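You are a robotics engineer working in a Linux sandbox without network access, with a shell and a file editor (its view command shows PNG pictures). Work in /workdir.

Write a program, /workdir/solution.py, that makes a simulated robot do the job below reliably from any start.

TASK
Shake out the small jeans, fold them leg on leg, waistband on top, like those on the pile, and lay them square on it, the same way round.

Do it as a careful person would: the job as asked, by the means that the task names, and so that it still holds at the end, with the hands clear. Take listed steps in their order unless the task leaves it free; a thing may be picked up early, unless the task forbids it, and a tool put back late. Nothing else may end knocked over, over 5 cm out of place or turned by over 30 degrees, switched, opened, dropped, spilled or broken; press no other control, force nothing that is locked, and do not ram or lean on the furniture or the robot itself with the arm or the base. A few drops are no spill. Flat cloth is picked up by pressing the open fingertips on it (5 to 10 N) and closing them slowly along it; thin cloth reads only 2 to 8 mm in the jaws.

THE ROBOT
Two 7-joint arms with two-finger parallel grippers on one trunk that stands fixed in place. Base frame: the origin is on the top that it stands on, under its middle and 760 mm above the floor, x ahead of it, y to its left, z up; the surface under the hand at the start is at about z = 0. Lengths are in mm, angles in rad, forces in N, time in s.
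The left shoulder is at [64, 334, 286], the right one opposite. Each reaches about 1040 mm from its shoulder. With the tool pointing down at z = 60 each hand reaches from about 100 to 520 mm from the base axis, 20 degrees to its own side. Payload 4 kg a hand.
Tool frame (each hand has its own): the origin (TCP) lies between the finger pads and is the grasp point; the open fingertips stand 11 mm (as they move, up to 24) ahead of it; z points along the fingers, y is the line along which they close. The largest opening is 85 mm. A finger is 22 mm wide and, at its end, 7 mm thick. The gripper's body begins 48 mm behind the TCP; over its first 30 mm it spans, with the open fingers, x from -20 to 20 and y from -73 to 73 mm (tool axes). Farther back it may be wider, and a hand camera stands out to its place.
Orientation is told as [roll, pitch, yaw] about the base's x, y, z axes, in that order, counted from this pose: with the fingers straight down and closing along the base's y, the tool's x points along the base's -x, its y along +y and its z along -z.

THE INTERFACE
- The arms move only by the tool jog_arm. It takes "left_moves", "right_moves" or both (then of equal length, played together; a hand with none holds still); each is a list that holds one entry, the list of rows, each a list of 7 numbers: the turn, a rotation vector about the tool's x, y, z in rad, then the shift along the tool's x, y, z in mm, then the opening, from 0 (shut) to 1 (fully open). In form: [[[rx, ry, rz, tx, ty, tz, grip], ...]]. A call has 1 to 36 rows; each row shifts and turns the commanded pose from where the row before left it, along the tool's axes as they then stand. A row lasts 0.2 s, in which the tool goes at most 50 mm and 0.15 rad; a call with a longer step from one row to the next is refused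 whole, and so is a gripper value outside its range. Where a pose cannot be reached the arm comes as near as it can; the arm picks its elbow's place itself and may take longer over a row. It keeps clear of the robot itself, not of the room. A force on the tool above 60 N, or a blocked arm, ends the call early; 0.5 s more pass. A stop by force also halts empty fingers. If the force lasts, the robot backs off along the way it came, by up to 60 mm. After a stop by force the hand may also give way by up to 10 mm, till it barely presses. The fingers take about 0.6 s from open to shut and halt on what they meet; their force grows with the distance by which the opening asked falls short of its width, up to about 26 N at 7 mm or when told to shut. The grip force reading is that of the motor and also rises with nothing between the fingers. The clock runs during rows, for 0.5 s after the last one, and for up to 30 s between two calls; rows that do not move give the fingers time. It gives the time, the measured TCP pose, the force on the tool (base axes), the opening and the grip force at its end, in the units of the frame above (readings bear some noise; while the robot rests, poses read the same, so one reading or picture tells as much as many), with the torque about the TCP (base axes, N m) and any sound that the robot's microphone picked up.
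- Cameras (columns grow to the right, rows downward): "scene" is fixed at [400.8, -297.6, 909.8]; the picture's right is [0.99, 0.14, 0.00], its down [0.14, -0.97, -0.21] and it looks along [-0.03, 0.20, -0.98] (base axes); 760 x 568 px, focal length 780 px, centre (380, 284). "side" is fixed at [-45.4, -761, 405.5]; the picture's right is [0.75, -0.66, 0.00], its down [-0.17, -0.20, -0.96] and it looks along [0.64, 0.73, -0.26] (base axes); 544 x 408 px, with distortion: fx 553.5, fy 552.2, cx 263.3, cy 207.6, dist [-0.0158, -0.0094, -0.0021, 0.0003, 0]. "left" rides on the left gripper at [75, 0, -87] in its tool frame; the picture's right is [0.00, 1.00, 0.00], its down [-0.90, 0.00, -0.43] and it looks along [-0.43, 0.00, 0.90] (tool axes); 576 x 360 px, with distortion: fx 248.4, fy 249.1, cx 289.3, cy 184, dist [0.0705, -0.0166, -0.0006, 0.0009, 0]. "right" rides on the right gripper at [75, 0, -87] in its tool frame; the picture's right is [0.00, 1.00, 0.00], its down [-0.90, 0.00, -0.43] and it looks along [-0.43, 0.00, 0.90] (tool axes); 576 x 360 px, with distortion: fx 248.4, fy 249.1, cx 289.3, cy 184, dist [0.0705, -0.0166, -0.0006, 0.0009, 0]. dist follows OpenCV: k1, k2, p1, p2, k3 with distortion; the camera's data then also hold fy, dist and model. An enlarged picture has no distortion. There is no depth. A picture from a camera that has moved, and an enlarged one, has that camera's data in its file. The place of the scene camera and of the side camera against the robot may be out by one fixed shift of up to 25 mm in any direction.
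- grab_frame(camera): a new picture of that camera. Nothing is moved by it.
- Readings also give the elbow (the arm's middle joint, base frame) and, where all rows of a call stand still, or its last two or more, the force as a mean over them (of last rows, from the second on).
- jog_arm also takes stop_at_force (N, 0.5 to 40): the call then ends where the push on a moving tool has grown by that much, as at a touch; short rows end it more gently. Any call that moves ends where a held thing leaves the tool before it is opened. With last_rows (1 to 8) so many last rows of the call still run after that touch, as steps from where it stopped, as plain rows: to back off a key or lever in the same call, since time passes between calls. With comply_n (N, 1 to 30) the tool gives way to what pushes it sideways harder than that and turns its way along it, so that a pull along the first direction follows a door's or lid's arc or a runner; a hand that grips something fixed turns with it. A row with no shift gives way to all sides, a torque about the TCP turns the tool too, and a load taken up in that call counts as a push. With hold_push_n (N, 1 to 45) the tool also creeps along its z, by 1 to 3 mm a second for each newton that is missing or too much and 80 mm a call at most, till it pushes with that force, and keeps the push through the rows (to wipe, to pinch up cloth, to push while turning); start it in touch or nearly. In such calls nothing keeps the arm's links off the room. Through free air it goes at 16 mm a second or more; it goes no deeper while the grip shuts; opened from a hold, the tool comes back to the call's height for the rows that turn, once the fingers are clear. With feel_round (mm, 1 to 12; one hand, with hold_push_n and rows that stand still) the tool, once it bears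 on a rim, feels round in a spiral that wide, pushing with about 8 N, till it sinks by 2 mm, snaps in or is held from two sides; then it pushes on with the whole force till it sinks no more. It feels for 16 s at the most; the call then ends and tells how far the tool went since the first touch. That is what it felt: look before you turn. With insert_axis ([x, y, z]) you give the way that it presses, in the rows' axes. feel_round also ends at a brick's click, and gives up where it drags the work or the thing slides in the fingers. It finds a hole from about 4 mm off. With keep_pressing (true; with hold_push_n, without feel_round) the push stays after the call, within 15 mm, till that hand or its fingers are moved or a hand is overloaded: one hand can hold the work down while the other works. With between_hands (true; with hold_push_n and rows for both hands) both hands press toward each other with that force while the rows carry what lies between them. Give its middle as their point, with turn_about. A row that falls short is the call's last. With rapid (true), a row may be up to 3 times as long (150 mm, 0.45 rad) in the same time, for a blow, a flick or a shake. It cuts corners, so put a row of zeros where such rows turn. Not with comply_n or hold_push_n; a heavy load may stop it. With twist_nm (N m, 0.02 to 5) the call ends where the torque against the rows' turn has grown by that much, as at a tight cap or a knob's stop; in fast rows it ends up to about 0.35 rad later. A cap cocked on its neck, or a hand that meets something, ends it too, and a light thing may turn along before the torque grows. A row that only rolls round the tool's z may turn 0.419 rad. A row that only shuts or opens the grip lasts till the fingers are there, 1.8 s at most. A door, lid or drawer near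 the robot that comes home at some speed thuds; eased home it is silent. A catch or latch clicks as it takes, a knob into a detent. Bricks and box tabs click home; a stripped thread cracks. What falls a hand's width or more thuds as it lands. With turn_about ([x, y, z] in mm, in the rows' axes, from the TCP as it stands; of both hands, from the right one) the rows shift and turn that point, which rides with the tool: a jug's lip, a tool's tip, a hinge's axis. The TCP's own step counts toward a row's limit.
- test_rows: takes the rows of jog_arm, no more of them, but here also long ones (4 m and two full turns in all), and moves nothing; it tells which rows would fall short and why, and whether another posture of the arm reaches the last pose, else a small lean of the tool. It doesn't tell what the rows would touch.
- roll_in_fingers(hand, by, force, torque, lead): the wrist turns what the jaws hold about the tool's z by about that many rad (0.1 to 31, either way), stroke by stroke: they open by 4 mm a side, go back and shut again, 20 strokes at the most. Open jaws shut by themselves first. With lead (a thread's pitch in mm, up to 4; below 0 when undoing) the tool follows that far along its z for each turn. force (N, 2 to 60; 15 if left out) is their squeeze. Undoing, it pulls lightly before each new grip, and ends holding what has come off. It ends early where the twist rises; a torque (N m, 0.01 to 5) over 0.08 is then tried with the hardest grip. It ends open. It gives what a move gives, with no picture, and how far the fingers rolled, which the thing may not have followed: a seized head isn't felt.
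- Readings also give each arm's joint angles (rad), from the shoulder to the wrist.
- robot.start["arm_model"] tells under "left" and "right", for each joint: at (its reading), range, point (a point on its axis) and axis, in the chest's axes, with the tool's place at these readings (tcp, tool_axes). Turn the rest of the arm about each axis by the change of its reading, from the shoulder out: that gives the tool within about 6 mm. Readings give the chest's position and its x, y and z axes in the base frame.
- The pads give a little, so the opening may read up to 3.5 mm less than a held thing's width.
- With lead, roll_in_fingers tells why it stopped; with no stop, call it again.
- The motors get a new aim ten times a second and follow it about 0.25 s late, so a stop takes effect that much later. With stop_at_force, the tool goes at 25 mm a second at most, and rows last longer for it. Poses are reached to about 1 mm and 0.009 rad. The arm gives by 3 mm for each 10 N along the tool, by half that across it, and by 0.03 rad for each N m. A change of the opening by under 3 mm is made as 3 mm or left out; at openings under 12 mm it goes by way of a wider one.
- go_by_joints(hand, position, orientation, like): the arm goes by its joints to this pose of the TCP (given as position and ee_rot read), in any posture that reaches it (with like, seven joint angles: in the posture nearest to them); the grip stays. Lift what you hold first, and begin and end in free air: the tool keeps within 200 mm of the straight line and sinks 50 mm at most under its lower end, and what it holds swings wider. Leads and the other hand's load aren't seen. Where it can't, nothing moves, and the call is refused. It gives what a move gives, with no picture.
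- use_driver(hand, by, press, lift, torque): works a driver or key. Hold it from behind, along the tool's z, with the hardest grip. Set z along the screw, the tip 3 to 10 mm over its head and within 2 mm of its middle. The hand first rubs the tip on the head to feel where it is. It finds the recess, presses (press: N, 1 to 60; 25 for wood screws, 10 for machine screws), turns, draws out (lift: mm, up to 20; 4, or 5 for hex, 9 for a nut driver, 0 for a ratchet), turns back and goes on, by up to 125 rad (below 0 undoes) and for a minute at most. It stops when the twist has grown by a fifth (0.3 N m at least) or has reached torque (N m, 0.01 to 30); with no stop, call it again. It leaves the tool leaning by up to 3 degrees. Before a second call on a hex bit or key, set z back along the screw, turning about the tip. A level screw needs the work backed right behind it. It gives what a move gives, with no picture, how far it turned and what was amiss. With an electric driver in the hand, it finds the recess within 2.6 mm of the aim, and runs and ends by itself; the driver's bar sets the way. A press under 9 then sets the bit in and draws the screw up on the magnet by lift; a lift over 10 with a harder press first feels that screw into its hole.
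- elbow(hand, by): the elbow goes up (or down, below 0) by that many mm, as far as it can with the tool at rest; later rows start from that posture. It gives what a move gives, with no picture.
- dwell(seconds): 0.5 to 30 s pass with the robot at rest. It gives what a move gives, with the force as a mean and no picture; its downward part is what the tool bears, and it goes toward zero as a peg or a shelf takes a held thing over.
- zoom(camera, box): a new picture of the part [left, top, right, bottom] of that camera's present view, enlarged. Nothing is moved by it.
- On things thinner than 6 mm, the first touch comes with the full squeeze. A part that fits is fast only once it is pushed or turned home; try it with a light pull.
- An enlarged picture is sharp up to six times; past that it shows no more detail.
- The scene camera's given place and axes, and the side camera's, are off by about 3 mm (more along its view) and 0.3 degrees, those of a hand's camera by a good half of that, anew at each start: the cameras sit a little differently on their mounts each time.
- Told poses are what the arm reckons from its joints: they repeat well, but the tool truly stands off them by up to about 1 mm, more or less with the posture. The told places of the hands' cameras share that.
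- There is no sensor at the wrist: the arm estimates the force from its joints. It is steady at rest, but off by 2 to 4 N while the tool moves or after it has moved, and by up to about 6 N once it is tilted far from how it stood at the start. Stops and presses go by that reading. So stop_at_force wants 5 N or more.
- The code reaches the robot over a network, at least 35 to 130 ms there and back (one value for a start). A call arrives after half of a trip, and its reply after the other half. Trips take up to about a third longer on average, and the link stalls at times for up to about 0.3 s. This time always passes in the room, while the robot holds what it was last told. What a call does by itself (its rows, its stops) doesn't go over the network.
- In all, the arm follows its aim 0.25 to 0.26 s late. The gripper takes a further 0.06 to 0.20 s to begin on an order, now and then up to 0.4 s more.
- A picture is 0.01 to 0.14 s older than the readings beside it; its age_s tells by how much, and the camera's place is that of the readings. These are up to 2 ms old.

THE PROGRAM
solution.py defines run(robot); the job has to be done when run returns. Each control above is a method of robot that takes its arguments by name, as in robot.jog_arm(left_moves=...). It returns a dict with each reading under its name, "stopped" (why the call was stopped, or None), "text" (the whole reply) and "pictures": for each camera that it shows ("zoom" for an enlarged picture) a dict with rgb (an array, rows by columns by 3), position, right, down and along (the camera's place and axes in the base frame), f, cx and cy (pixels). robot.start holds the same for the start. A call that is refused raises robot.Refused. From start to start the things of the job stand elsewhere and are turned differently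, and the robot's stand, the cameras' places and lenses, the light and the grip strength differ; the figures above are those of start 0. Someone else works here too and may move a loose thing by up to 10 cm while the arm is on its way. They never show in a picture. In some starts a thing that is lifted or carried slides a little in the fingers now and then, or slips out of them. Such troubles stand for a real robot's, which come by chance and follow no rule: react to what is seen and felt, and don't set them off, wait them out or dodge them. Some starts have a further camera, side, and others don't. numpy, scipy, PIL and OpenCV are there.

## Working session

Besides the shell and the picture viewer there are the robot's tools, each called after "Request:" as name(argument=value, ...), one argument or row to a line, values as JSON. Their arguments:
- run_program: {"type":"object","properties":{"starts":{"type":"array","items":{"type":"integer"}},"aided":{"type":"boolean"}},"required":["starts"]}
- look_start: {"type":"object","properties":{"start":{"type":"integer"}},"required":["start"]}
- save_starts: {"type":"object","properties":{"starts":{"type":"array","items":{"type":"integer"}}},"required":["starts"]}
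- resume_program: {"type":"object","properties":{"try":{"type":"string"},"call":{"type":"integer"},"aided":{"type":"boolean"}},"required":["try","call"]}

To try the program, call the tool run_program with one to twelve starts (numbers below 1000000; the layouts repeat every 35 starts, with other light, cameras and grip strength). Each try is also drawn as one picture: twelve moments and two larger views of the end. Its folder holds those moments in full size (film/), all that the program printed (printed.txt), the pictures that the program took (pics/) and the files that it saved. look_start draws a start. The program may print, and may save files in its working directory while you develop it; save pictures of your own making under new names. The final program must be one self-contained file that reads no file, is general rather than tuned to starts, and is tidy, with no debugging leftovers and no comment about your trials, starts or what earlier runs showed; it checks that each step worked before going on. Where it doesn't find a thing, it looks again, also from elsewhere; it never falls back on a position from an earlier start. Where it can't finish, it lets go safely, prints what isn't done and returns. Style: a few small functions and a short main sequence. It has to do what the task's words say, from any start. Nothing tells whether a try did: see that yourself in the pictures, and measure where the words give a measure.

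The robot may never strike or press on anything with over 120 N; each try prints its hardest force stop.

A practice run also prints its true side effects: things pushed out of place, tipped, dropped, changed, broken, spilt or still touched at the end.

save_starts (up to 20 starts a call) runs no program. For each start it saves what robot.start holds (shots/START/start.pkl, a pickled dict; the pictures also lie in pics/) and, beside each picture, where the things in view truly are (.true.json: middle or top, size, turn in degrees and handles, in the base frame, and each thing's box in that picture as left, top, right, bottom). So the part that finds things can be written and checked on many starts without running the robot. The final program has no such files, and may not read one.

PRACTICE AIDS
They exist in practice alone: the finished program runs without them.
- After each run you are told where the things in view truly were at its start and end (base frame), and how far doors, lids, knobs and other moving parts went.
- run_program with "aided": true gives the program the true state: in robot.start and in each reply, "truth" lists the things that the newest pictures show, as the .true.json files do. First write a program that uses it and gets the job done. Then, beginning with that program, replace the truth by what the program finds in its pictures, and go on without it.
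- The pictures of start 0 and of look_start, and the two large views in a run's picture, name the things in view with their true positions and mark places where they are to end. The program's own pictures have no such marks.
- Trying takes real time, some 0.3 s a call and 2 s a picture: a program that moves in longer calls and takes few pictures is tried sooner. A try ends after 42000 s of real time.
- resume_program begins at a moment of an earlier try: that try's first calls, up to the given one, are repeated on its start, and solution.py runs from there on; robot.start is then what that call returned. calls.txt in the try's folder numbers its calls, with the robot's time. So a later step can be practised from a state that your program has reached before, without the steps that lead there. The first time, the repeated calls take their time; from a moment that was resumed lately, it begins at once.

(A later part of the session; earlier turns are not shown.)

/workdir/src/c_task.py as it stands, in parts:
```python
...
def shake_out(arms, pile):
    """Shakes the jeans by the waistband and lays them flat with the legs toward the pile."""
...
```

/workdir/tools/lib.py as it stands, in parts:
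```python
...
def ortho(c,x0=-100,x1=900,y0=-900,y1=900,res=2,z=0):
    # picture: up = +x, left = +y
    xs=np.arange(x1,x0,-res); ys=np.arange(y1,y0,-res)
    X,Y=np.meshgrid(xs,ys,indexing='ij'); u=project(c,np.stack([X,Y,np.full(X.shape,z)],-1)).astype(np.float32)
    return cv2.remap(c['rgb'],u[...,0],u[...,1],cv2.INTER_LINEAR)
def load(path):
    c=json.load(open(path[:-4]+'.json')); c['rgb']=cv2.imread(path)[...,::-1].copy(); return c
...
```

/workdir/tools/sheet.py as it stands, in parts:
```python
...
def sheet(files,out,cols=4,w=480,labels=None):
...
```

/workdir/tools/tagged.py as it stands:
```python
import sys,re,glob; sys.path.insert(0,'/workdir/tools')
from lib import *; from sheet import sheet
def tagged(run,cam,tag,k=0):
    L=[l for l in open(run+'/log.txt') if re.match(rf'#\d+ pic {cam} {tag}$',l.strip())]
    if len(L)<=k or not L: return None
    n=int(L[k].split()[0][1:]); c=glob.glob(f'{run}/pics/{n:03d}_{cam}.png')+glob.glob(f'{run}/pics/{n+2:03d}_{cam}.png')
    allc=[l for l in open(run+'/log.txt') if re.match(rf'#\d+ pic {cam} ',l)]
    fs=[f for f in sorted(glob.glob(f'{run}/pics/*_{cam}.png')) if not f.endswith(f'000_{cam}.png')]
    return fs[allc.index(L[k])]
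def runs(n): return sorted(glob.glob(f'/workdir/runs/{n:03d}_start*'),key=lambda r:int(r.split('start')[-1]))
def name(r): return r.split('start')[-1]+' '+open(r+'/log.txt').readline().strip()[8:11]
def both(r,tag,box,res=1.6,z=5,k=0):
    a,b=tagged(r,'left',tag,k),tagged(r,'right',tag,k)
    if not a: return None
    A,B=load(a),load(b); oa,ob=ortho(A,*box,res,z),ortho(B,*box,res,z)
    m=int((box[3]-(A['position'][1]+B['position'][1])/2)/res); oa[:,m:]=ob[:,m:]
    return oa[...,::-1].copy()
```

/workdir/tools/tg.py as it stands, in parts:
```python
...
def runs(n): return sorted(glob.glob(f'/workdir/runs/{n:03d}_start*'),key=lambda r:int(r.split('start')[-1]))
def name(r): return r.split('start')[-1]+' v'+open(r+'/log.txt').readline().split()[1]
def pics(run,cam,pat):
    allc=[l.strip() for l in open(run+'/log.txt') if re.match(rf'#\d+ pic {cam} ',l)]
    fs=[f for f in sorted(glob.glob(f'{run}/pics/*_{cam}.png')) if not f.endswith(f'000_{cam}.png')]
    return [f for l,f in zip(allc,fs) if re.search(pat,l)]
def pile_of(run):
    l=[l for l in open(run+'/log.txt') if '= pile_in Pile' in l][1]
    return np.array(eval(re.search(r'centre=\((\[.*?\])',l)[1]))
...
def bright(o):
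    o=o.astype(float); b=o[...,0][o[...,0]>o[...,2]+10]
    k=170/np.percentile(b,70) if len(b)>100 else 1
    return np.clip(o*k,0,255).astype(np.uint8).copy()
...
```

```bash
cd /workdir; cat src/d_dev.py src/e_vary.py; cat tools/tg.py; cat tools/dry.py
```

```text
# ---------------------------------------------------------------- development shim
import sys, os, time, traceback
LOG = None
def log(*a):
    s = ' '.join(str(np.round(x, 1).tolist() if isinstance(x, (np.ndarray, float)) else x) for x in a).replace(', ', ',')
    if LOG: LOG(s)
    else: open('log.txt', 'a').write(s + '\n')
_print = print
def print(*a):
    _print(*a); log('>>>', *a)
def variant(name):
    for i in range(1000):
        try: os.mkdir(f'/workdir/var/{name}_{i}'); return i
        except FileExistsError: pass
class TimeUp(BaseException): pass
SKIP = {'play', '<listcomp>', '<dictcomp>', '<genexpr>', '<lambda>', 'call', 'run', 'real_run', 'attempt', 'wrapped', 'picture', 'look', 'edges', '<module>', 'extra', 'take'}
def where():
    f, names = sys._getframe(1), []
    while f:
        if f.f_globals is globals() and f.f_code.co_name not in SKIP: names.append(f.f_code.co_name)
        f = f.f_back
    return '.'.join(names[::-1])
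class Spy:
    def __init__(s, robot):
        s.r = robot; s.start = robot.start; s.Refused = robot.Refused; s.n = 0; s.t0 = time.time(); s.arms = None
    def __getattr__(s, name):
        def call(tag=None, **kw):
            try: r = getattr(s.r, name)(**kw)
            except s.Refused as e: log('REFUSED', name, where(), str(e)[:200]); raise
            s.n += 1
            if name in ('grab_frame', 'zoom'):
                log(f"#{s.n} pic {kw['camera'] if name != 'zoom' else 'zoom'} {tag or where()}")
                for t in r.get('truth') or []:
                    if 'blue' in t['name'] and t != getattr(s, 'last', None):
                        s.last = t; log('    T', str({k: v for k, v in t.items() if k not in ('name', 'corners', 'box')}).replace('.0,', ',').replace('.0]', ']'))
                return r
            a = s.arms; old, a.now = a.now, r
            log(f"#{s.n} [{r['time_s']:.1f}/{time.time()-s.t0:.0f}] {where()} s{getattr(a,'strain',0):.0f}", *[f"{h[0]}:{np.round(a.pose(h).at).astype(int).tolist()} w{r[h+'_grip_width']} F{np.round(r[h+'_wrist_force']).astype(int).tolist()} L{np.round(np.degrees(a.pose(h).lean)).astype(int).tolist()} q{np.round(r[h+'_joint angles'],1).tolist()}" for h in HANDS], (r['stopped'] or '')[:90], *[f'!!{k}:{v}' for k, v in r.items() if 'reach' in k or 'sound' in k or 'hear' in k])
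            a.now, a.strain = old, 0
            return r
        return call
def extra(arms, tag, *cams):
    for c in cams:
        if c in arms.robot.start['pictures']: arms.robot.grab_frame(tag=tag, camera=c)
def watch(name, before=(), after=(), show=False):
    f = globals()[name]
    def wrapped(*a, **k):
        if before: extra(a[0], 'pre ' + where() + '.' + name, *before)
        out = f(*a, **k)
        if show: log('   =', name, re.sub(r'array|np.float64|\s+', '', re.sub(r'(\.\d\d)\d+', r'\1', repr(out))))
        if after: extra(a[0], 'post ' + where() + '.' + name, *after)
        return out
    globals()[name] = wrapped
for n in 'pile_in loose_end leg_end waist_edge find_fold find_strip denim_at'.split(): watch(n, show=True)
watch('release', before=('scene', 'side'))
watch('shake', after=('side',))
watch('put_down', before=('scene', 'side'))
watch('overhang', after=('scene', 'side', 'right'))
_init = Arms.__init__
def init(self, robot): _init(self, robot); robot.arms = self
Arms.__init__ = init
_attempt = attempt
def attempt(arms, pile):
    if time.time() - arms.robot.t0 > REAL_CAP: raise TimeUp
    return _attempt(arms, pile)
real_run = run
def run(robot):
    v = variant(BATCH) % 12; log('variant', v, vary(v))
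    try: real_run(Spy(robot))
    except TimeUp: print('time up')
    except Exception: print(traceback.format_exc()[-900:])
BATCH, REAL_CAP = 'b10', 4500
def vary(v):
    d = dict(HEM_SPREAD=(135, 175)[v % 2], WAIST_EDGE=(25, 70)[v // 2 % 2], DEEP_GRIP=[(64, 42), (70, 25), (80, 35)][v % 3],
             WIPE_HEIGHT=(82, 90)[v // 6])
    globals().update(d); return d
import sys,re,glob; sys.path.insert(0,'/workdir/tools')
from lib import *; from sheet import sheet
def runs(n): return sorted(glob.glob(f'/workdir/runs/{n:03d}_start*'),key=lambda r:int(r.split('start')[-1]))
def name(r): return r.split('start')[-1]+' v'+open(r+'/log.txt').readline().split()[1]
def pics(run,cam,pat):
    allc=[l.strip() for l in open(run+'/log.txt') if re.match(rf'#\d+ pic {cam} ',l)]
    fs=[f for f in sorted(glob.glob(f'{run}/pics/*_{cam}.png')) if not f.endswith(f'000_{cam}.png')]
    return [f for l,f in zip(allc,fs) if re.search(pat,l)]
def pile_of(run):
    l=[l for l in open(run+'/log.txt') if '= pile_in Pile' in l][1]
    return np.array(eval(re.search(r'centre=\((\[.*?\])',l)[1]))
def both(a,b,box,res=1.6,z=5):
    A,B=load(a),load(b); oa,ob=ortho(A,*box,res,z),ortho(B,*box,res,z)
    m=int((box[3]-(A['position'][1]+B['position'][1])/2)/res); oa[:,m:]=ob[:,m:]
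    return bright(oa[...,::-1])
def bright(o):
    o=o.astype(float); b=o[...,0][o[...,0]>o[...,2]+10]
    k=170/np.percentile(b,70) if len(b)>100 else 1
    return np.clip(o*k,0,255).astype(np.uint8).copy()
def scans(r,pat,res=2.2):
    c=pile_of(r); return [both(a,b,(50,750,c[1]-960,c[1]+20),res) for a,b in zip(pics(r,'left',pat+'.*scan'),pics(r,'right',pat+'.*scan'))]
def stage(n,pat,cols=4,w=470,out='viz/a.png'):
    ims=[];lab=[]
    for r in runs(n):
        for k,o in enumerate(scans(r,pat)): ims.append(o); lab.append(name(r)+f' #{k}')
    sheet(ims,'/workdir/'+out,cols,w,lab)
if __name__=='__main__': stage(int(sys.argv[1]),sys.argv[2],int(sys.argv[3]) if len(sys.argv)>3 else 4,int(sys.argv[4]) if len(sys.argv)>4 else 470)
import sys,glob,json,time,copy; sys.path.insert(0,'/workdir/tools')
from tagged import *; from mock import Mock
n=int(sys.argv[1]); verbose=len(sys.argv)>2
G={'__name__':'sol'}; exec(open('/workdir/solution.py').read(),G)
def pile(s):
    th=[t for f in glob.glob(f'/workdir/shots/{s}/pics/000_*.true.json') for t in json.load(open(f))['things']]
    return np.array([t for t in th if 'folded' in t['name'] and t['centre'][2]>25][0]['centre'][:2])
C=pile(n); R='/workdir/runs/009_start13'; shift=C-pile(13)
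class M(Mock):
    def grab_frame(s,camera):
        w=G['where']()
        if camera in('scene','side'): return {}
        tag='heap'
        for k,t in(('find_tail','tail'),('find_waist','open'),('find_fold','flat'),('find_strip','strip')):
            if k in w: tag=t
        if tag=='tail': camera='left'
        p=load(tagged(R,camera,tag)); p['position']=(np.array(p['position'])+[*shift,0]).tolist()
        return {'pictures':{camera:p}}
m=M(n); m.r['stopped']=None
def LOG(s):
    st=re.search(r' s(\d+) l:',s)
    if verbose and ' pic ' not in s or s.startswith('>>>') or (st and int(st[1])>12) or 'swing' in s and 'look' in s: print(s[:260])
G['LOG']=LOG; G['variant']=lambda name:n; G['_print']=lambda *a:None; G['ATTEMPTS']=1
G['denim_at']=lambda *a:False
def tail(arms,pile,spot):
    arms.look(left=spot); return {'left':(spot+[0,-30],np.array([0,-1.]))}
G['find_tail']=tail
print('====',n,C); t0=time.time(); G['run'](m); print(m.bad[:8],round(m.t),round(time.time()-t0))
```

```bash
cd /workdir; ls runs | tail -14; grep -E '^#[0-9]+ \[' runs/010_start43/log.txt | awk '{print $1,$2,$3}' | head -150 | column -c 220; cat tools/lib.py tools/sheet.py tools/mock.py
```

```text
009_start7
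009_start8
010_start35
010_start36
010_start37
010_start38
010_start40
010_start42
010_start43
010_start47
010_start55
010_start56
010_start58
010_start60
import numpy as np, cv2, json, pickle
from scipy.spatial.transform import Rotation as Rot
R0=np.diag([-1.,1,-1])
def project(c,P):
    P=np.asarray(P,float); d=P-np.asarray(c['position'])
    x,y,z=d@np.asarray(c['right']),d@np.asarray(c['down']),d@np.asarray(c['along'])
    ok=z>1; z=np.where(ok,z,1); x,y=x/z,y/z
    if c.get('dist') is not None:
        k1,k2,p1,p2,k3=c['dist']; r=x*x+y*y; ok&=r<2.6
        s=1+k1*r+k2*r*r+k3*r**3
        x,y=x*s+2*p1*x*y+p2*(r+2*x*x),y*s+p1*(r+2*y*y)+2*p2*x*y
    u=np.stack([c['f']*x+c['cx'],c.get('fy',c['f'])*y+c['cy']],-1)
    u[~ok]=-1e4
    return u
def ray(c,uv):
    uv=np.asarray(uv,float).reshape(-1,1,2)
    K=np.array([[c['f'],0,c['cx']],[0,c.get('fy',c['f']),c['cy']],[0,0,1]])
    n=cv2.undistortPoints(uv,K,np.asarray(c.get('dist',np.zeros(5)),float))[:,0]
    return n[:,:1]*np.asarray(c['right'])+n[:,1:]*np.asarray(c['down'])+np.asarray(c['along'])
def onplane(c,uv,z=0):
    d=ray(c,uv); p=np.asarray(c['position']); return p+d*((z-p[2])/d[:,2:])
def ortho(c,x0=-100,x1=900,y0=-900,y1=900,res=2,z=0):
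    # picture: up = +x, left = +y
    xs=np.arange(x1,x0,-res); ys=np.arange(y1,y0,-res)
    X,Y=np.meshgrid(xs,ys,indexing='ij'); u=project(c,np.stack([X,Y,np.full(X.shape,z)],-1)).astype(np.float32)
    return cv2.remap(c['rgb'],u[...,0],u[...,1],cv2.INTER_LINEAR)
def load(path):
    c=json.load(open(path[:-4]+'.json')); c['rgb']=cv2.imread(path)[...,::-1].copy(); return c
def start(s): return pickle.load(open(f'/workdir/shots/{s}/start.pkl','rb'))
import cv2,numpy as np,sys,os
def sheet(files,out,cols=4,w=480,labels=None):
    ims=[]
    for i,f in enumerate(files):
        im=cv2.imread(f) if isinstance(f,str) else f
        if im is None: im=np.zeros((300,400,3),np.uint8)
        h=int(im.shape[0]*w/im.shape[1]); im=cv2.resize(im,(w,h),interpolation=cv2.INTER_AREA)
        lab=labels[i] if labels else (f if isinstance(f,str) else '')
        cv2.putText(im,str(lab)[-40:],(4,16),0,0.5,(0,255,255),1,cv2.LINE_AA)
        ims.append(im)
    H=max(i.shape[0] for i in ims)
    ims=[cv2.copyMakeBorder(i,0,H-i.shape[0],0,0,0) for i in ims]
    while len(ims)%cols: ims.append(np.zeros_like(ims[0]))
    cv2.imwrite(out,np.vstack([np.hstack(ims[i:i+cols]) for i in range(0,len(ims),cols)]))
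if __name__=='__main__':
    sheet(sys.argv[4:],sys.argv[1],int(sys.argv[2]),int(sys.argv[3]))
import sys,copy,numpy as np,json
sys.path.insert(0,'/workdir/tools')
from lib import *; from kin import Arm
class Mock:
    class Refused(Exception): pass
    def __init__(s,n):
        s.start=start(n); s.r=dict(s.start); s.arm={h:Arm(s.start,h) for h in('left','right')}
        s.q={h:np.array(s.start[h+'_joint angles']) for h in s.arm}; s.t=0; s.trace=[]; s.bad=[]; s.gapmin=1e9
        th={}
        for c in s.start['pictures']:
            for t in json.load(open(f'/workdir/shots/{n}/pics/000_{c}.true.json'))['things']: th[tuple(t['centre'])]=t
        s.start['truth']=list(th.values())
    def jog_arm(s,left_moves=None,right_moves=None,rapid=False,**kw):
        r=dict(s.r); k=3 if rapid else 1
        for h,m in(('left',left_moves),('right',right_moves)):
            if not m: continue
            assert len(m[0])<=36
            p=np.array(r[h+'_position']); R=Rot.from_euler('xyz',r[h+'_ee_rot']).as_matrix()@R0; n=len(m[0])
            for i,row in enumerate(m[0]):
                assert np.linalg.norm(row[3:6])<=50*k+1e-6 and np.linalg.norm(row[:3])<=.15*k+1e-6 and 0<=row[6]<=1,row
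                p=p+R@row[3:6]; R=R@Rot.from_rotvec(row[:3]).as_matrix()
                q=s.q[h].copy(); q[2]*=.8
                s.q[h],e=s.arm[h].ik(p,R,q)
                if e>.01: s.bad.append((round(s.t,1),h,i,round(float(e*300)),np.round(s.q[h],1).tolist()))
            r[h+'_position']=p.round(1).tolist(); r[h+'_ee_rot']=Rot.from_matrix(R@R0).as_euler('xyz').tolist()
            r[h+'_elbow']=s.arm[h].fk(s.q[h])[2][3].tolist(); r[h+'_joint angles']=s.q[h].tolist(); r[h+'_grip_width']=round(max(4,row[6]*85),1)
        s.t+=.2*n+.55; r['time_s']=s.t; s.r=r; return r
    def go_by_joints(s,hand,position,orientation,like):
        r=dict(s.r); s.q[hand],e=s.arm[hand].ik(np.array(position),Rot.from_euler('xyz',orientation).as_matrix()@R0,like); assert e<.01
        r[hand+'_elbow']=s.arm[hand].fk(s.q[hand])[2][3].tolist(); r[hand+'_position']=position; r[hand+'_ee_rot']=orientation; r[hand+'_joint angles']=s.q[hand].tolist(); s.t+=3; r['time_s']=s.t; s.r=r; return r
    def grab_frame(s,camera):
        return {'pictures':{camera:s.start['pictures'][camera]},'truth':[]}
    def dwell(s,seconds): s.t+=seconds; return s.r
    def elbow(s,hand,by): return s.rbash: column: command not found
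```

```bash
cd /workdir; cat > /tmp/e.py <<'E'
import sys; sys.path.insert(0,'/workdir/tools')
from tg import *
ims=[];lab=[]
for r in runs(10):
    f=pics(r,'left',' overhang')
    if not f: continue
    c=pile_of(r); box=(c[0]-200,c[0]+200,c[1]-170,c[1]+170)
    p0=pics(r,'left','find_pile')[1]
    if not ims: ims.append(bright(ortho(load(p0),*box,.7,54)[...,::-1])); lab.append('pile')
    ims.append(bright(ortho(load(f[0]),*box,.7,70)[...,::-1])); lab.append(name(r))
sheet(ims,'/workdir/viz/a.png',3,490,lab)
E
python3 /tmp/e.py
```

```text
(no output)
```

View /workdir/viz/a.png

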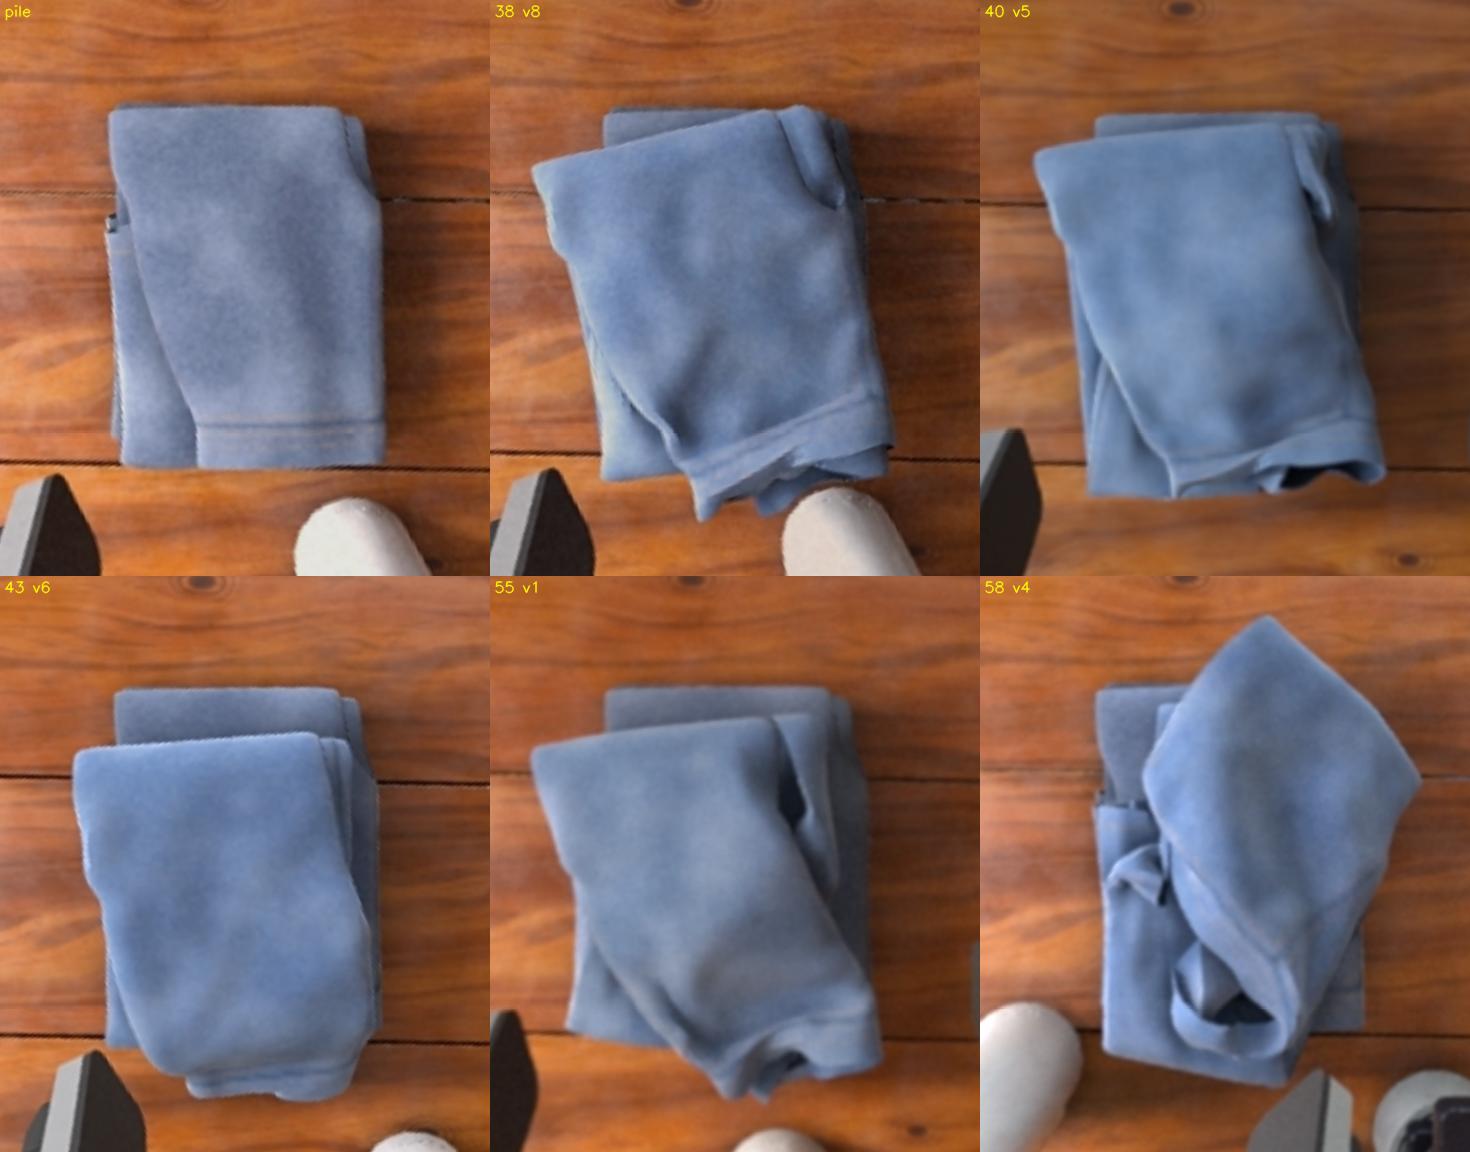

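```bash
cd /workdir; python3 tools/tg.py 10 find_waist 3 520; cp viz/a.png viz/b.png; python3 tools/tg.py 10 find_fold 3 520; grep -E '^#[0-9]+ \[' runs/010_start43/log.txt | awk '{printf "%s %s %s | ", $1,$2,$3}'
```

```text
#1 [8.5/26] swing | #2 [16.3/49] swing | #3 [17.1/52] find_pile.move | #5 [19.2/59] find_pile.move | #7 [21.6/68] find_pile.move | #9 [22.9/74] find_pile.move | #11 [24.4/80] hold_by_hems.find_loose_end.scan.move | #14 [27.0/89] hold_by_hems.pinch.touch.move | #15 [28.2/106] hold_by_hems.pinch.touch.move | #16 [29.6/153] hold_by_hems.pinch.touch.rest | #17 [32.4/257] hold_by_hems.pinch | #18 [33.2/310] hold_by_hems.move | #19 [37.3/536] hold_by_hems.move | #20 [39.3/629] hold_by_hems.rest | #21 [45.9/839] hold_by_hems.move | #22 [47.4/884] hold_by_hems.find_tail.move | #24 [49.2/934] hold_by_hems.pinch.touch.move | #25 [50.4/969] hold_by_hems.pinch.touch.move | #26 [51.9/1011] hold_by_hems.pinch.touch.rest | #27 [60.5/1312] hold_by_hems.pinch | #28 [61.7/1355] hold_by_hems.move | #29 [65.9/1515] open_waist.hang.move | #30 [68.4/1624] open_waist.lay.move | #31 [70.7/1760] open_waist.lay.rest | #32 [76.1/1994] open_waist.lay.move | #35 [77.6/2060] open_waist.lay.release | #36 [78.8/2091] open_waist.lay.release.move | #37 [82.0/2119] shake_out.find_waist.scan.move | #38 [85.6/2133] shake_out.find_waist.scan.straighten.swing | #39 [88.9/2144] shake_out.find_waist.scan.straighten.swing | #42 [92.8/2159] shake_out.pinch.touch.move | #43 [94.8/2195] shake_out.pinch.touch.move | #44 [96.2/2235] shake_out.pinch.touch.rest | #45 [104.0/2491] shake_out.pinch | #46 [105.3/2535] shake_out.move | #47 [108.3/2623] shake_out.hang.move | #48 [113.3/2752] shake_out.shake | #50 [115.5/2808] shake_out.lay.move | #51 [117.1/2846] shake_out.lay.rest | #52 [123.0/3014] shake_out.lay.move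 | #55 [124.7/3061] shake_out.lay.release | #56 [125.7/3082] shake_out.lay.release.move | #57 [127.1/3102] shake_out.lay.release.move | #58 [130.4/3110] fold_legs.find_fold.scan.move | #59 [133.3/3118] fold_legs.find_fold.scan.straighten.swing | #62 [136.5/3129] fold_legs.pinch.touch.move | #63 [137.7/3137] fold_legs.pinch.touch.move | #64 [139.1/3161] fold_legs.pinch.touch.rest | #65 [146.2/3314] fold_legs.pinch | #66 [147.8/3352] fold_legs.move | #67 [151.6/3456] fold_legs.move | #70 [153.2/3502] fold_legs.release | #71 [155.2/3532] fold_legs.release.move | #72 [158.6/3546] follow_pile.move | #73 [162.7/3560] follow_pile.straighten.swing | #74 [165.3/3570] follow_pile.straighten.swing | #77 [166.7/3577] lift_strip.find_strip.scan.move | #80 [168.4/3586] lift_strip.pinch.touch.move | #81 [169.7/3610] lift_strip.pinch.touch.move | #82 [171.1/3668] lift_strip.pinch.touch.rest | #83 [174.1/3806] lift_strip.pinch | #84 [176.6/3871] lift_strip.move | #87 [181.3/3998] stack.move | #88 [183.7/4061] stack.rest | #89 [185.3/4108] stack.move | #90 [187.1/4163] stack.move | #93 [188.2/4197] stack.release | #94 [189.4/4231] stack.release.move | #95 [190.8/4273] stack.release.move | #96 [192.5/4313] stack.move | #97 [195.4/4379] stack.move | #100 [196.6/4409] stack.release | #101 [197.8/4434] stack.release.move | #102 [199.0/4460] stack.release.move | #103 [201.8/4497] overhang.move | #104 [202.8/4499] overhang.swing | #105 [204.1/4502] overhang.swing | 
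```

View /workdir/viz/b.png

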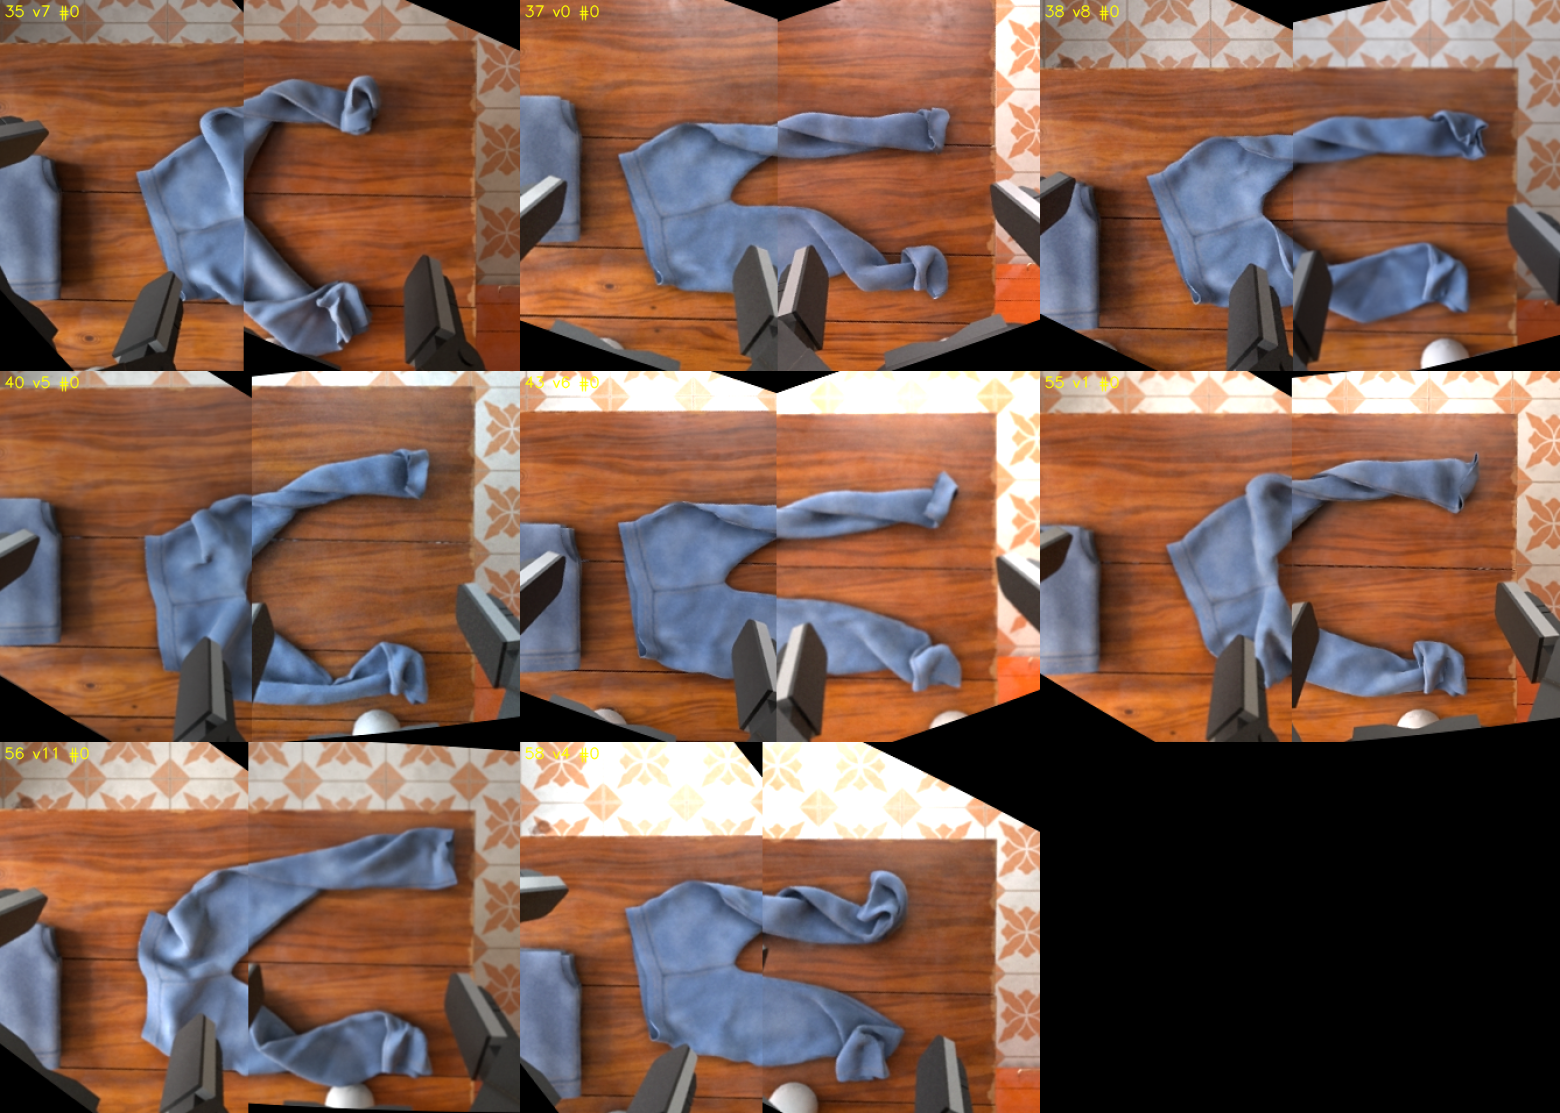

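View /workdir/viz/a.png

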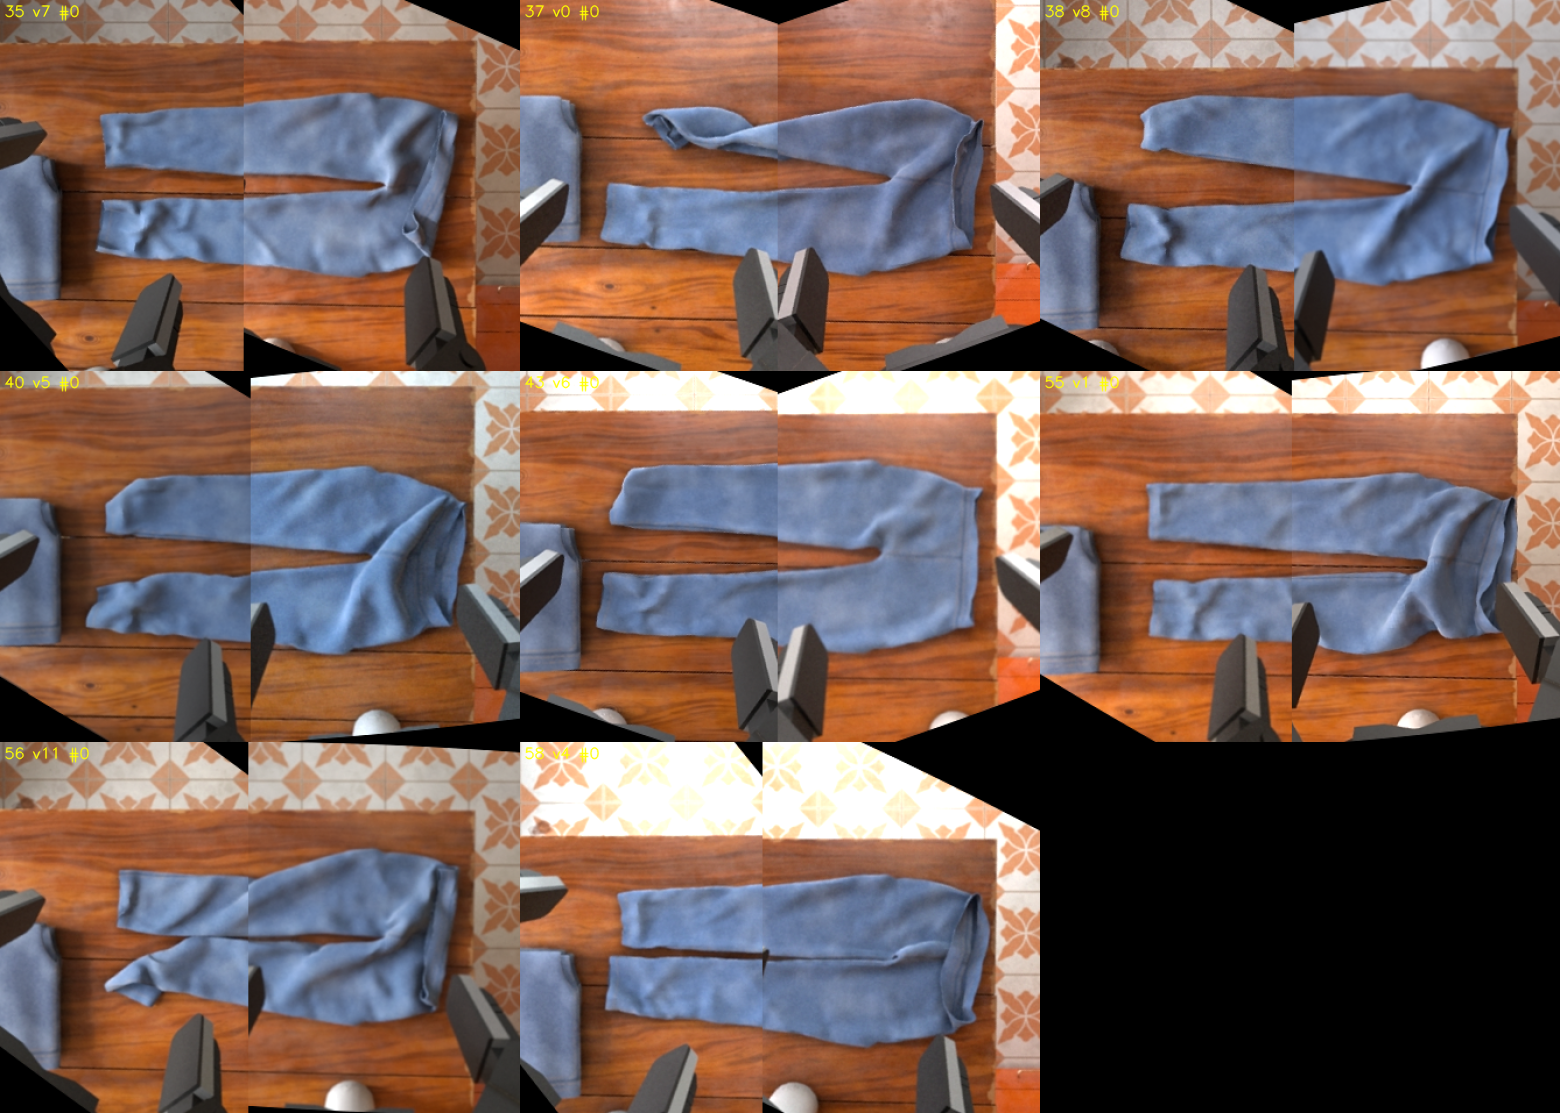

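```bash
cd /workdir; cat > /tmp/e.py <<'E'
import sys; sys.path.insert(0,'/workdir/tools')
from tg import *
ims=[];lab=[]
for r in runs(10):
    f=pics(r,'scene','pre shake_out.lay')
    if not f: continue
    c=pile_of(r); box=(170,620,max(c[1]-795,-470)-110,max(c[1]-795,-470)+400)
    ims.append(bright(ortho(load(f[0]),*box,1,5)[...,::-1])); lab.append(name(r)+' pre')
    ims.append(bright(ortho(load(pics(r,'right','find_fold')[0]),*box,1,5)[...,::-1])); lab.append(name(r)+' post')
sheet(ims,'/workdir/viz/a.png',4,400,lab)
E
python3 /tmp/e.py; for s in 35 37 38 40 43 55 56 58; do echo == $s; grep -E 'shake_out\.(pinch |move|hang|shake|lay)' runs/010_start$s/log.txt | grep -v pic | sed -E 's/ q\[[^]]*\]//g' | cut -c1-200 | head -9; done
```

```text
== 35
#41 [93.5/2694] shake_out.pinch s0 l:[394,-113,8] w7.5 F[-1,-1,7] L[-5,-3] r:[232,-200,8] w6.5 F[1,2,7] L[-14,-6] 
#42 [94.4/2725] shake_out.move s0 l:[394,-110,40] w6.5 F[0,-1,0] L[-5,-3] r:[231,-201,43] w5.7 F[-1,2,-1] L[-14,-6] 
#43 [97.5/2816] shake_out.hang.move s2 l:[492,118,746] w6.0 F[-3,-1,-1] L[44,-26] r:[310,120,743] w3.9 F[2,-1,-1] L[23,48] 
#44 [102.4/2949] shake_out.shake s0 l:[493,118,746] w6.0 F[-4,0,-1] L[44,-26] r:[311,120,743] w3.9 F[1,0,-1] L[23,48] 
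#46 [104.0/2997] shake_out.lay.move s0 l:[492,265,735] w6.0 F[-3,0,0] L[44,-22] r:[309,266,736] w3.9 F[0,2,-1] L[17,60] 
#47 [105.6/3036] shake_out.lay.rest s0 l:[492,264,735] w6.0 F[-3,0,-1] L[44,-22] r:[309,266,736] w3.9 F[0,1,-2] L[17,60] 
#48 [111.4/3194] shake_out.lay.move s1 l:[495,-469,14] w6.0 F[0,0,4] L[19,-34] r:[311,-468,12] w4.4 F[-2,2,4] L[0,22] 
#51 [113.2/3244] shake_out.lay.release s0 l:[496,-470,14] w31.2 F[0,1,4] L[20,-34] r:[311,-469,11] w29.9 F[-1,1,0] L[0,22] 
#52 [114.4/3268] shake_out.lay.release.move s11 l:[495,-513,14] w31.7 F[-1,2,5] L[26,-39] r:[311,-513,12] w29.9 F[-3,0,-1] L[0,22] 
== 37
#41 [94.0/2495] shake_out.pinch s0 l:[428,263,8] w6.8 F[-4,-2,8] L[0,0] r:[262,219,6] w8.8 F[2,0,8] L[0,0] 
#42 [94.9/2528] shake_out.move s0 l:[428,263,42] w6.4 F[-4,0,0] L[0,0] r:[260,218,39] w8.4 F[3,0,-2] L[0,0] 
#43 [97.8/2616] shake_out.hang.move s2 l:[482,121,747] w6.4 F[-3,-2,-2] L[45,-23] r:[317,118,744] w8.8 F[3,2,-2] L[25,47] 
#44 [102.8/2746] shake_out.shake s0 l:[483,121,747] w6.4 F[-4,-3,1] L[46,-23] r:[317,118,744] w8.8 F[4,1,-2] L[25,47] 
#46 [105.0/2806] shake_out.lay.move s1 l:[483,405,734] w6.4 F[-2,-5,1] L[48,-14] r:[315,405,737] w9.2 F[4,3,-2] L[21,73] 
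#47 [106.6/2850] shake_out.lay.rest s0 l:[483,404,734] w6.4 F[-2,-4,1] L[48,-14] r:[314,406,737] w9.2 F[4,3,-2] L[21,73] 
#48 [112.6/3017] shake_out.lay.move s0 l:[489,-330,13] w6.0 F[-2,0,2] L[6,-14] r:[317,-332,12] w8.8 F[2,0,0] L[2,23] 
#51 [113.8/3054] shake_out.lay.release s0 l:[489,-330,11] w30.0 F[-2,-2,1] L[6,-14] r:[317,-331,13] w29.6 F[1,0,0] L[2,23] 
#52 [115.0/3084] shake_out.lay.release.move s1 l:[489,-375,13] w30.4 F[-2,2,5] L[10,-20] r:[317,-378,13] w29.6 F[1,1,0] L[2,23] 
== 38
#40 [91.1/2507] shake_out.pinch s0 l:[395,199,6] w7.9 F[1,0,7] L[-2,-1] r:[228,140,6] w10.3 F[0,-1,7] L[0,0] 
#41 [92.0/2538] shake_out.move s0 l:[394,200,40] w7.2 F[0,1,0] L[-3,-1] r:[227,140,38] w10.1 F[0,0,-1] L[0,0] 
#42 [95.1/2624] shake_out.hang.move s2 l:[480,119,745] w4.3 F[-3,0,-2] L[44,-24] r:[304,120,746] w10.1 F[3,0,-1] L[25,47] 
#43 [100.4/2762] shake_out.shake s0 l:[480,119,744] w4.3 F[-2,1,-1] L[44,-24] r:[303,121,745] w9.6 F[3,0,-1] L[25,47] 
#45 [102.3/2810] shake_out.lay.move s1 l:[480,358,735] w4.3 F[-2,-1,-2] L[46,-18] r:[304,357,737] w9.6 F[1,1,-1] L[21,67] 
#46 [103.9/2846] shake_out.lay.rest s0 l:[481,357,735] w4.3 F[-2,-1,-3] L[46,-18] r:[304,357,737] w9.6 F[2,1,0] L[21,67] 
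#47 [109.7/3007] shake_out.lay.move s0 l:[481,-376,11] w4.3 F[0,0,2] L[11,-19] r:[301,-377,12] w9.1 F[0,1,0] L[0,23] 
#50 [110.9/3043] shake_out.lay.release s0 l:[481,-376,11] w30.5 F[0,-1,1] L[11,-19] r:[301,-377,12] w30.0 F[0,1,0] L[0,23] 
#51 [112.1/3072] shake_out.lay.release.move s1 l:[483,-419,14] w30.7 F[0,5,5] L[15,-25] r:[301,-423,12] w30.0 F[0,0,-1] L[0,23] 
== 40
#39 [90.3/2556] shake_out.pinch s0 l:[407,91,6] w6.5 F[0,0,7] L[0,0] r:[232,70,6] w10.4 F[1,-3,8] L[0,0] 
#40 [92.4/2621] shake_out.move s0 l:[405,93,41] w3.2 F[1,0,2] L[0,0] r:[231,70,39] w10.4 F[-1,0,-2] L[0,0] 
#41 [96.0/2723] shake_out.hang.move s2 l:[484,119,744] w3.2 F[-1,-1,0] L[46,-23] r:[313,120,744] w10.4 F[0,2,-2] L[26,47] 
#42 [108.4/3028] shake_out.shake s0 l:[484,120,745] w3.2 F[0,0,-2] L[46,-23] r:[313,120,744] w10.4 F[0,2,-2] L[27,47] 
#44 [110.7/3083] shake_out.lay.move s0 l:[484,303,735] w3.2 F[2,-1,0] L[45,-19] r:[313,304,734] w10.4 F[0,1,-3] L[20,62] 
#45 [113.0/3137] shake_out.lay.rest s0 l:[483,305,736] w3.2 F[2,-1,0] L[45,-18] r:[313,304,735] w10.4 F[0,2,-3] L[20,62] 
#46 [119.8/3278] shake_out.lay.move s1 l:[482,-429,11] w3.2 F[0,-1,4] L[15,-27] r:[317,-426,10] w10.4 F[0,0,-1] L[2,22] 
#49 [121.2/3306] shake_out.lay.release s0 l:[482,-430,12] w30.8 F[0,0,5] L[15,-27] r:[316,-426,10] w30.4 F[0,0,-1] L[3,22] 
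#50 [122.4/3326] shake_out.lay.release.move s1 l:[483,-474,14] w30.8 F[-1,3,8] L[18,-35] r:[317,-471,10] w30.4 F[0,2,-1] L[3,23] 
== 43
#45 [104.0/2491] shake_out.pinch s0 l:[423,276,6] w5.6 F[1,-3,7] L[-3,-1] r:[245,248,6] w7.2 F[0,-2,6] L[0,0] 
#46 [105.3/2535] shake_out.move s0 l:[421,277,39] w5.6 F[0,-1,-1] L[-3,-1] r:[244,248,37] w4.4 F[2,-1,-1] L[0,0] 
#47 [108.3/2623] shake_out.hang.move s2 l:[486,120,746] w5.6 F[0,2,-3] L[45,-23] r:[316,123,744] w4.4 F[1,-2,0] L[24,47] 
#48 [113.3/2752] shake_out.shake s0 l:[486,121,745] w5.6 F[-1,1,-1] L[45,-24] r:[315,123,744] w4.4 F[2,-1,-2] L[24,47] 
#50 [115.5/2808] shake_out.lay.move s1 l:[486,406,735] w5.6 F[-1,0,0] L[48,-15] r:[315,405,736] w4.4 F[4,-2,2] L[20,73] 
#51 [117.1/2846] shake_out.lay.rest s0 l:[486,405,734] w5.6 F[0,0,-2] L[48,-15] r:[315,405,736] w4.4 F[2,-3,0] L[20,73] 
#52 [123.0/3014] shake_out.lay.move s0 l:[488,-328,12] w5.2 F[2,0,0] L[7,-13] r:[317,-326,9] w4.4 F[0,1,2] L[1,23] 
#55 [124.7/3061] shake_out.lay.release s0 l:[488,-328,11] w30.4 F[2,-1,-1] L[7,-13] r:[317,-325,8] w29.6 F[1,0,1] L[1,23] 
#56 [125.7/3082] shake_out.lay.release.move s1 l:[488,-372,12] w30.8 F[0,2,1] L[10,-19] r:[317,-370,9] w29.6 F[3,-1,0] L[3,23] 
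== 55
#39 [94.1/2515] shake_out.pinch s0 l:[401,109,6] w10.8 F[0,-1,7] L[0,0] r:[246,44,7] w8.8 F[1,-1,7] L[0,0] 
#40 [95.7/2567] shake_out.move s0 l:[400,111,40] w10.4 F[-2,-3,0] L[0,0] r:[245,44,40] w8.4 F[1,1,-1] L[0,0] 
#41 [99.5/2669] shake_out.hang.move s2 l:[480,121,744] w6.0 F[-1,-1,-1] L[45,-23] r:[319,120,745] w8.4 F[2,-3,-2] L[26,46] 
#42 [109.8/2903] shake_out.shake s0 l:[480,121,744] w6.0 F[-2,-1,0] L[45,-23] r:[319,120,745] w8.4 F[2,-2,-1] L[26,46] 
#44 [112.4/2967] shake_out.lay.move s0 l:[480,308,736] w6.0 F[0,-1,-1] L[44,-19] r:[318,309,737] w8.4 F[2,-3,-2] L[21,63] 
#45 [114.8/3026] shake_out.lay.rest s0 l:[480,309,736] w6.0 F[1,-2,-2] L[44,-19] r:[319,310,736] w8.4 F[2,-3,-2] L[21,63] 
#46 [120.8/3163] shake_out.lay.move s1 l:[482,-425,13] w6.0 F[2,1,4] L[13,-27] r:[317,-426,12] w8.4 F[1,-1,0] L[5,23] 
#49 [122.3/3197] shake_out.lay.release s0 l:[481,-426,13] w30.0 F[1,0,4] L[13,-27] r:[317,-426,12] w30.4 F[1,-2,0] L[5,23] 
#50 [123.5/3221] shake_out.lay.release.move s1 l:[483,-470,16] w30.0 F[2,2,6] L[17,-34] r:[317,-472,12] w30.4 F[0,-1,0] L[5,23] 
== 56
#39 [89.5/2531] shake_out.pinch s0 l:[383,36,7] w8.3 F[1,1,6] L[0,0] r:[224,34,6] w8.3 F[-1,0,7] L[6,-1] 
#40 [90.2/2556] shake_out.move s0 l:[381,38,40] w8.0 F[1,1,-1] L[0,0] r:[224,34,41] w8.0 F[0,0,-1] L[5,-1] 
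#41 [93.4/2648] shake_out.hang.move s2 l:[470,121,745] w8.0 F[1,0,-3] L[44,-24] r:[314,122,743] w7.0 F[1,3,-2] L[30,44] 
#42 [103.2/2886] shake_out.shake s0 l:[470,121,746] w8.0 F[1,0,-2] L[44,-24] r:[314,123,744] w7.0 F[0,2,-2] L[31,44] 
#44 [104.9/2934] shake_out.lay.move s0 l:[470,265,734] w8.0 F[3,-1,-3] L[43,-20] r:[314,266,734] w7.0 F[1,2,-3] L[22,57] 
#45 [106.5/2973] shake_out.lay.rest s0 l:[471,265,734] w8.0 F[2,0,-3] L[43,-20] r:[314,265,734] w7.0 F[0,3,-2] L[23,58] 
#46 [112.4/3115] shake_out.lay.move s1 l:[467,-471,15] w8.0 F[2,1,1] L[15,-34] r:[313,-472,14] w6.7 F[0,2,0] L[5,24] 
#49 [113.7/3150] shake_out.lay.release s0 l:[468,-471,15] w30.4 F[1,1,2] L[15,-34] r:[313,-472,14] w30.1 F[0,2,-1] L[5,23] 
#50 [114.9/3179] shake_out.lay.release.move s6 l:[468,-515,15] w30.7 F[-1,3,3] L[18,-41] r:[313,-517,15] w30.1 F[0,2,1] L[5,24] 
== 58
#42 [93.4/2479] shake_out.pinch s0 l:[401,-55,8] w6.0 F[-1,1,8] L[-3,-1] r:[231,-93,8] w6.8 F[1,-2,7] L[-8,-2] 
#43 [95.0/2534] shake_out.move s0 l:[402,-52,41] w4.8 F[-2,0,-1] L[-3,-1] r:[230,-93,41] w6.4 F[-1,-3,0] L[-9,-2] 
#44 [98.7/2651] shake_out.hang.move s2 l:[424,122,745] w4.4 F[-3,3,-1] L[41,-26] r:[257,119,745] w4.0 F[1,0,-2] L[18,49] 
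#45 [105.0/2816] shake_out.shake s0 l:[424,122,745] w4.4 F[-2,2,0] L[41,-26] r:[256,120,745] w4.0 F[1,0,-3] L[18,49] 
#47 [106.8/2861] shake_out.lay.move s0 l:[424,265,735] w4.4 F[-2,5,0] L[41,-20] r:[256,265,735] w4.0 F[2,-1,-2] L[13,59] 
#48 [108.4/2904] shake_out.lay.rest s0 l:[425,264,735] w4.4 F[-2,5,-1] L[41,-20] r:[256,265,735] w4.0 F[2,-1,-2] L[14,59] 
#49 [114.2/3090] shake_out.lay.move s1 l:[428,-470,13] w4.4 F[1,3,6] L[14,-30] r:[259,-467,11] w4.0 F[0,0,5] L[2,23] 
#52 [115.9/3139] shake_out.lay.release s0 l:[429,-469,13] w31.2 F[2,4,6] L[14,-30] r:[259,-468,10] w30.0 F[0,-2,0] L[2,23] 
#53 [117.2/3164] shake_out.lay.release.move s1 l:[428,-513,13] w31.6 F[1,6,4] L[17,-38] r:[259,-513,10] w30.0 F[0,-1,-1] L[2,23] 
```

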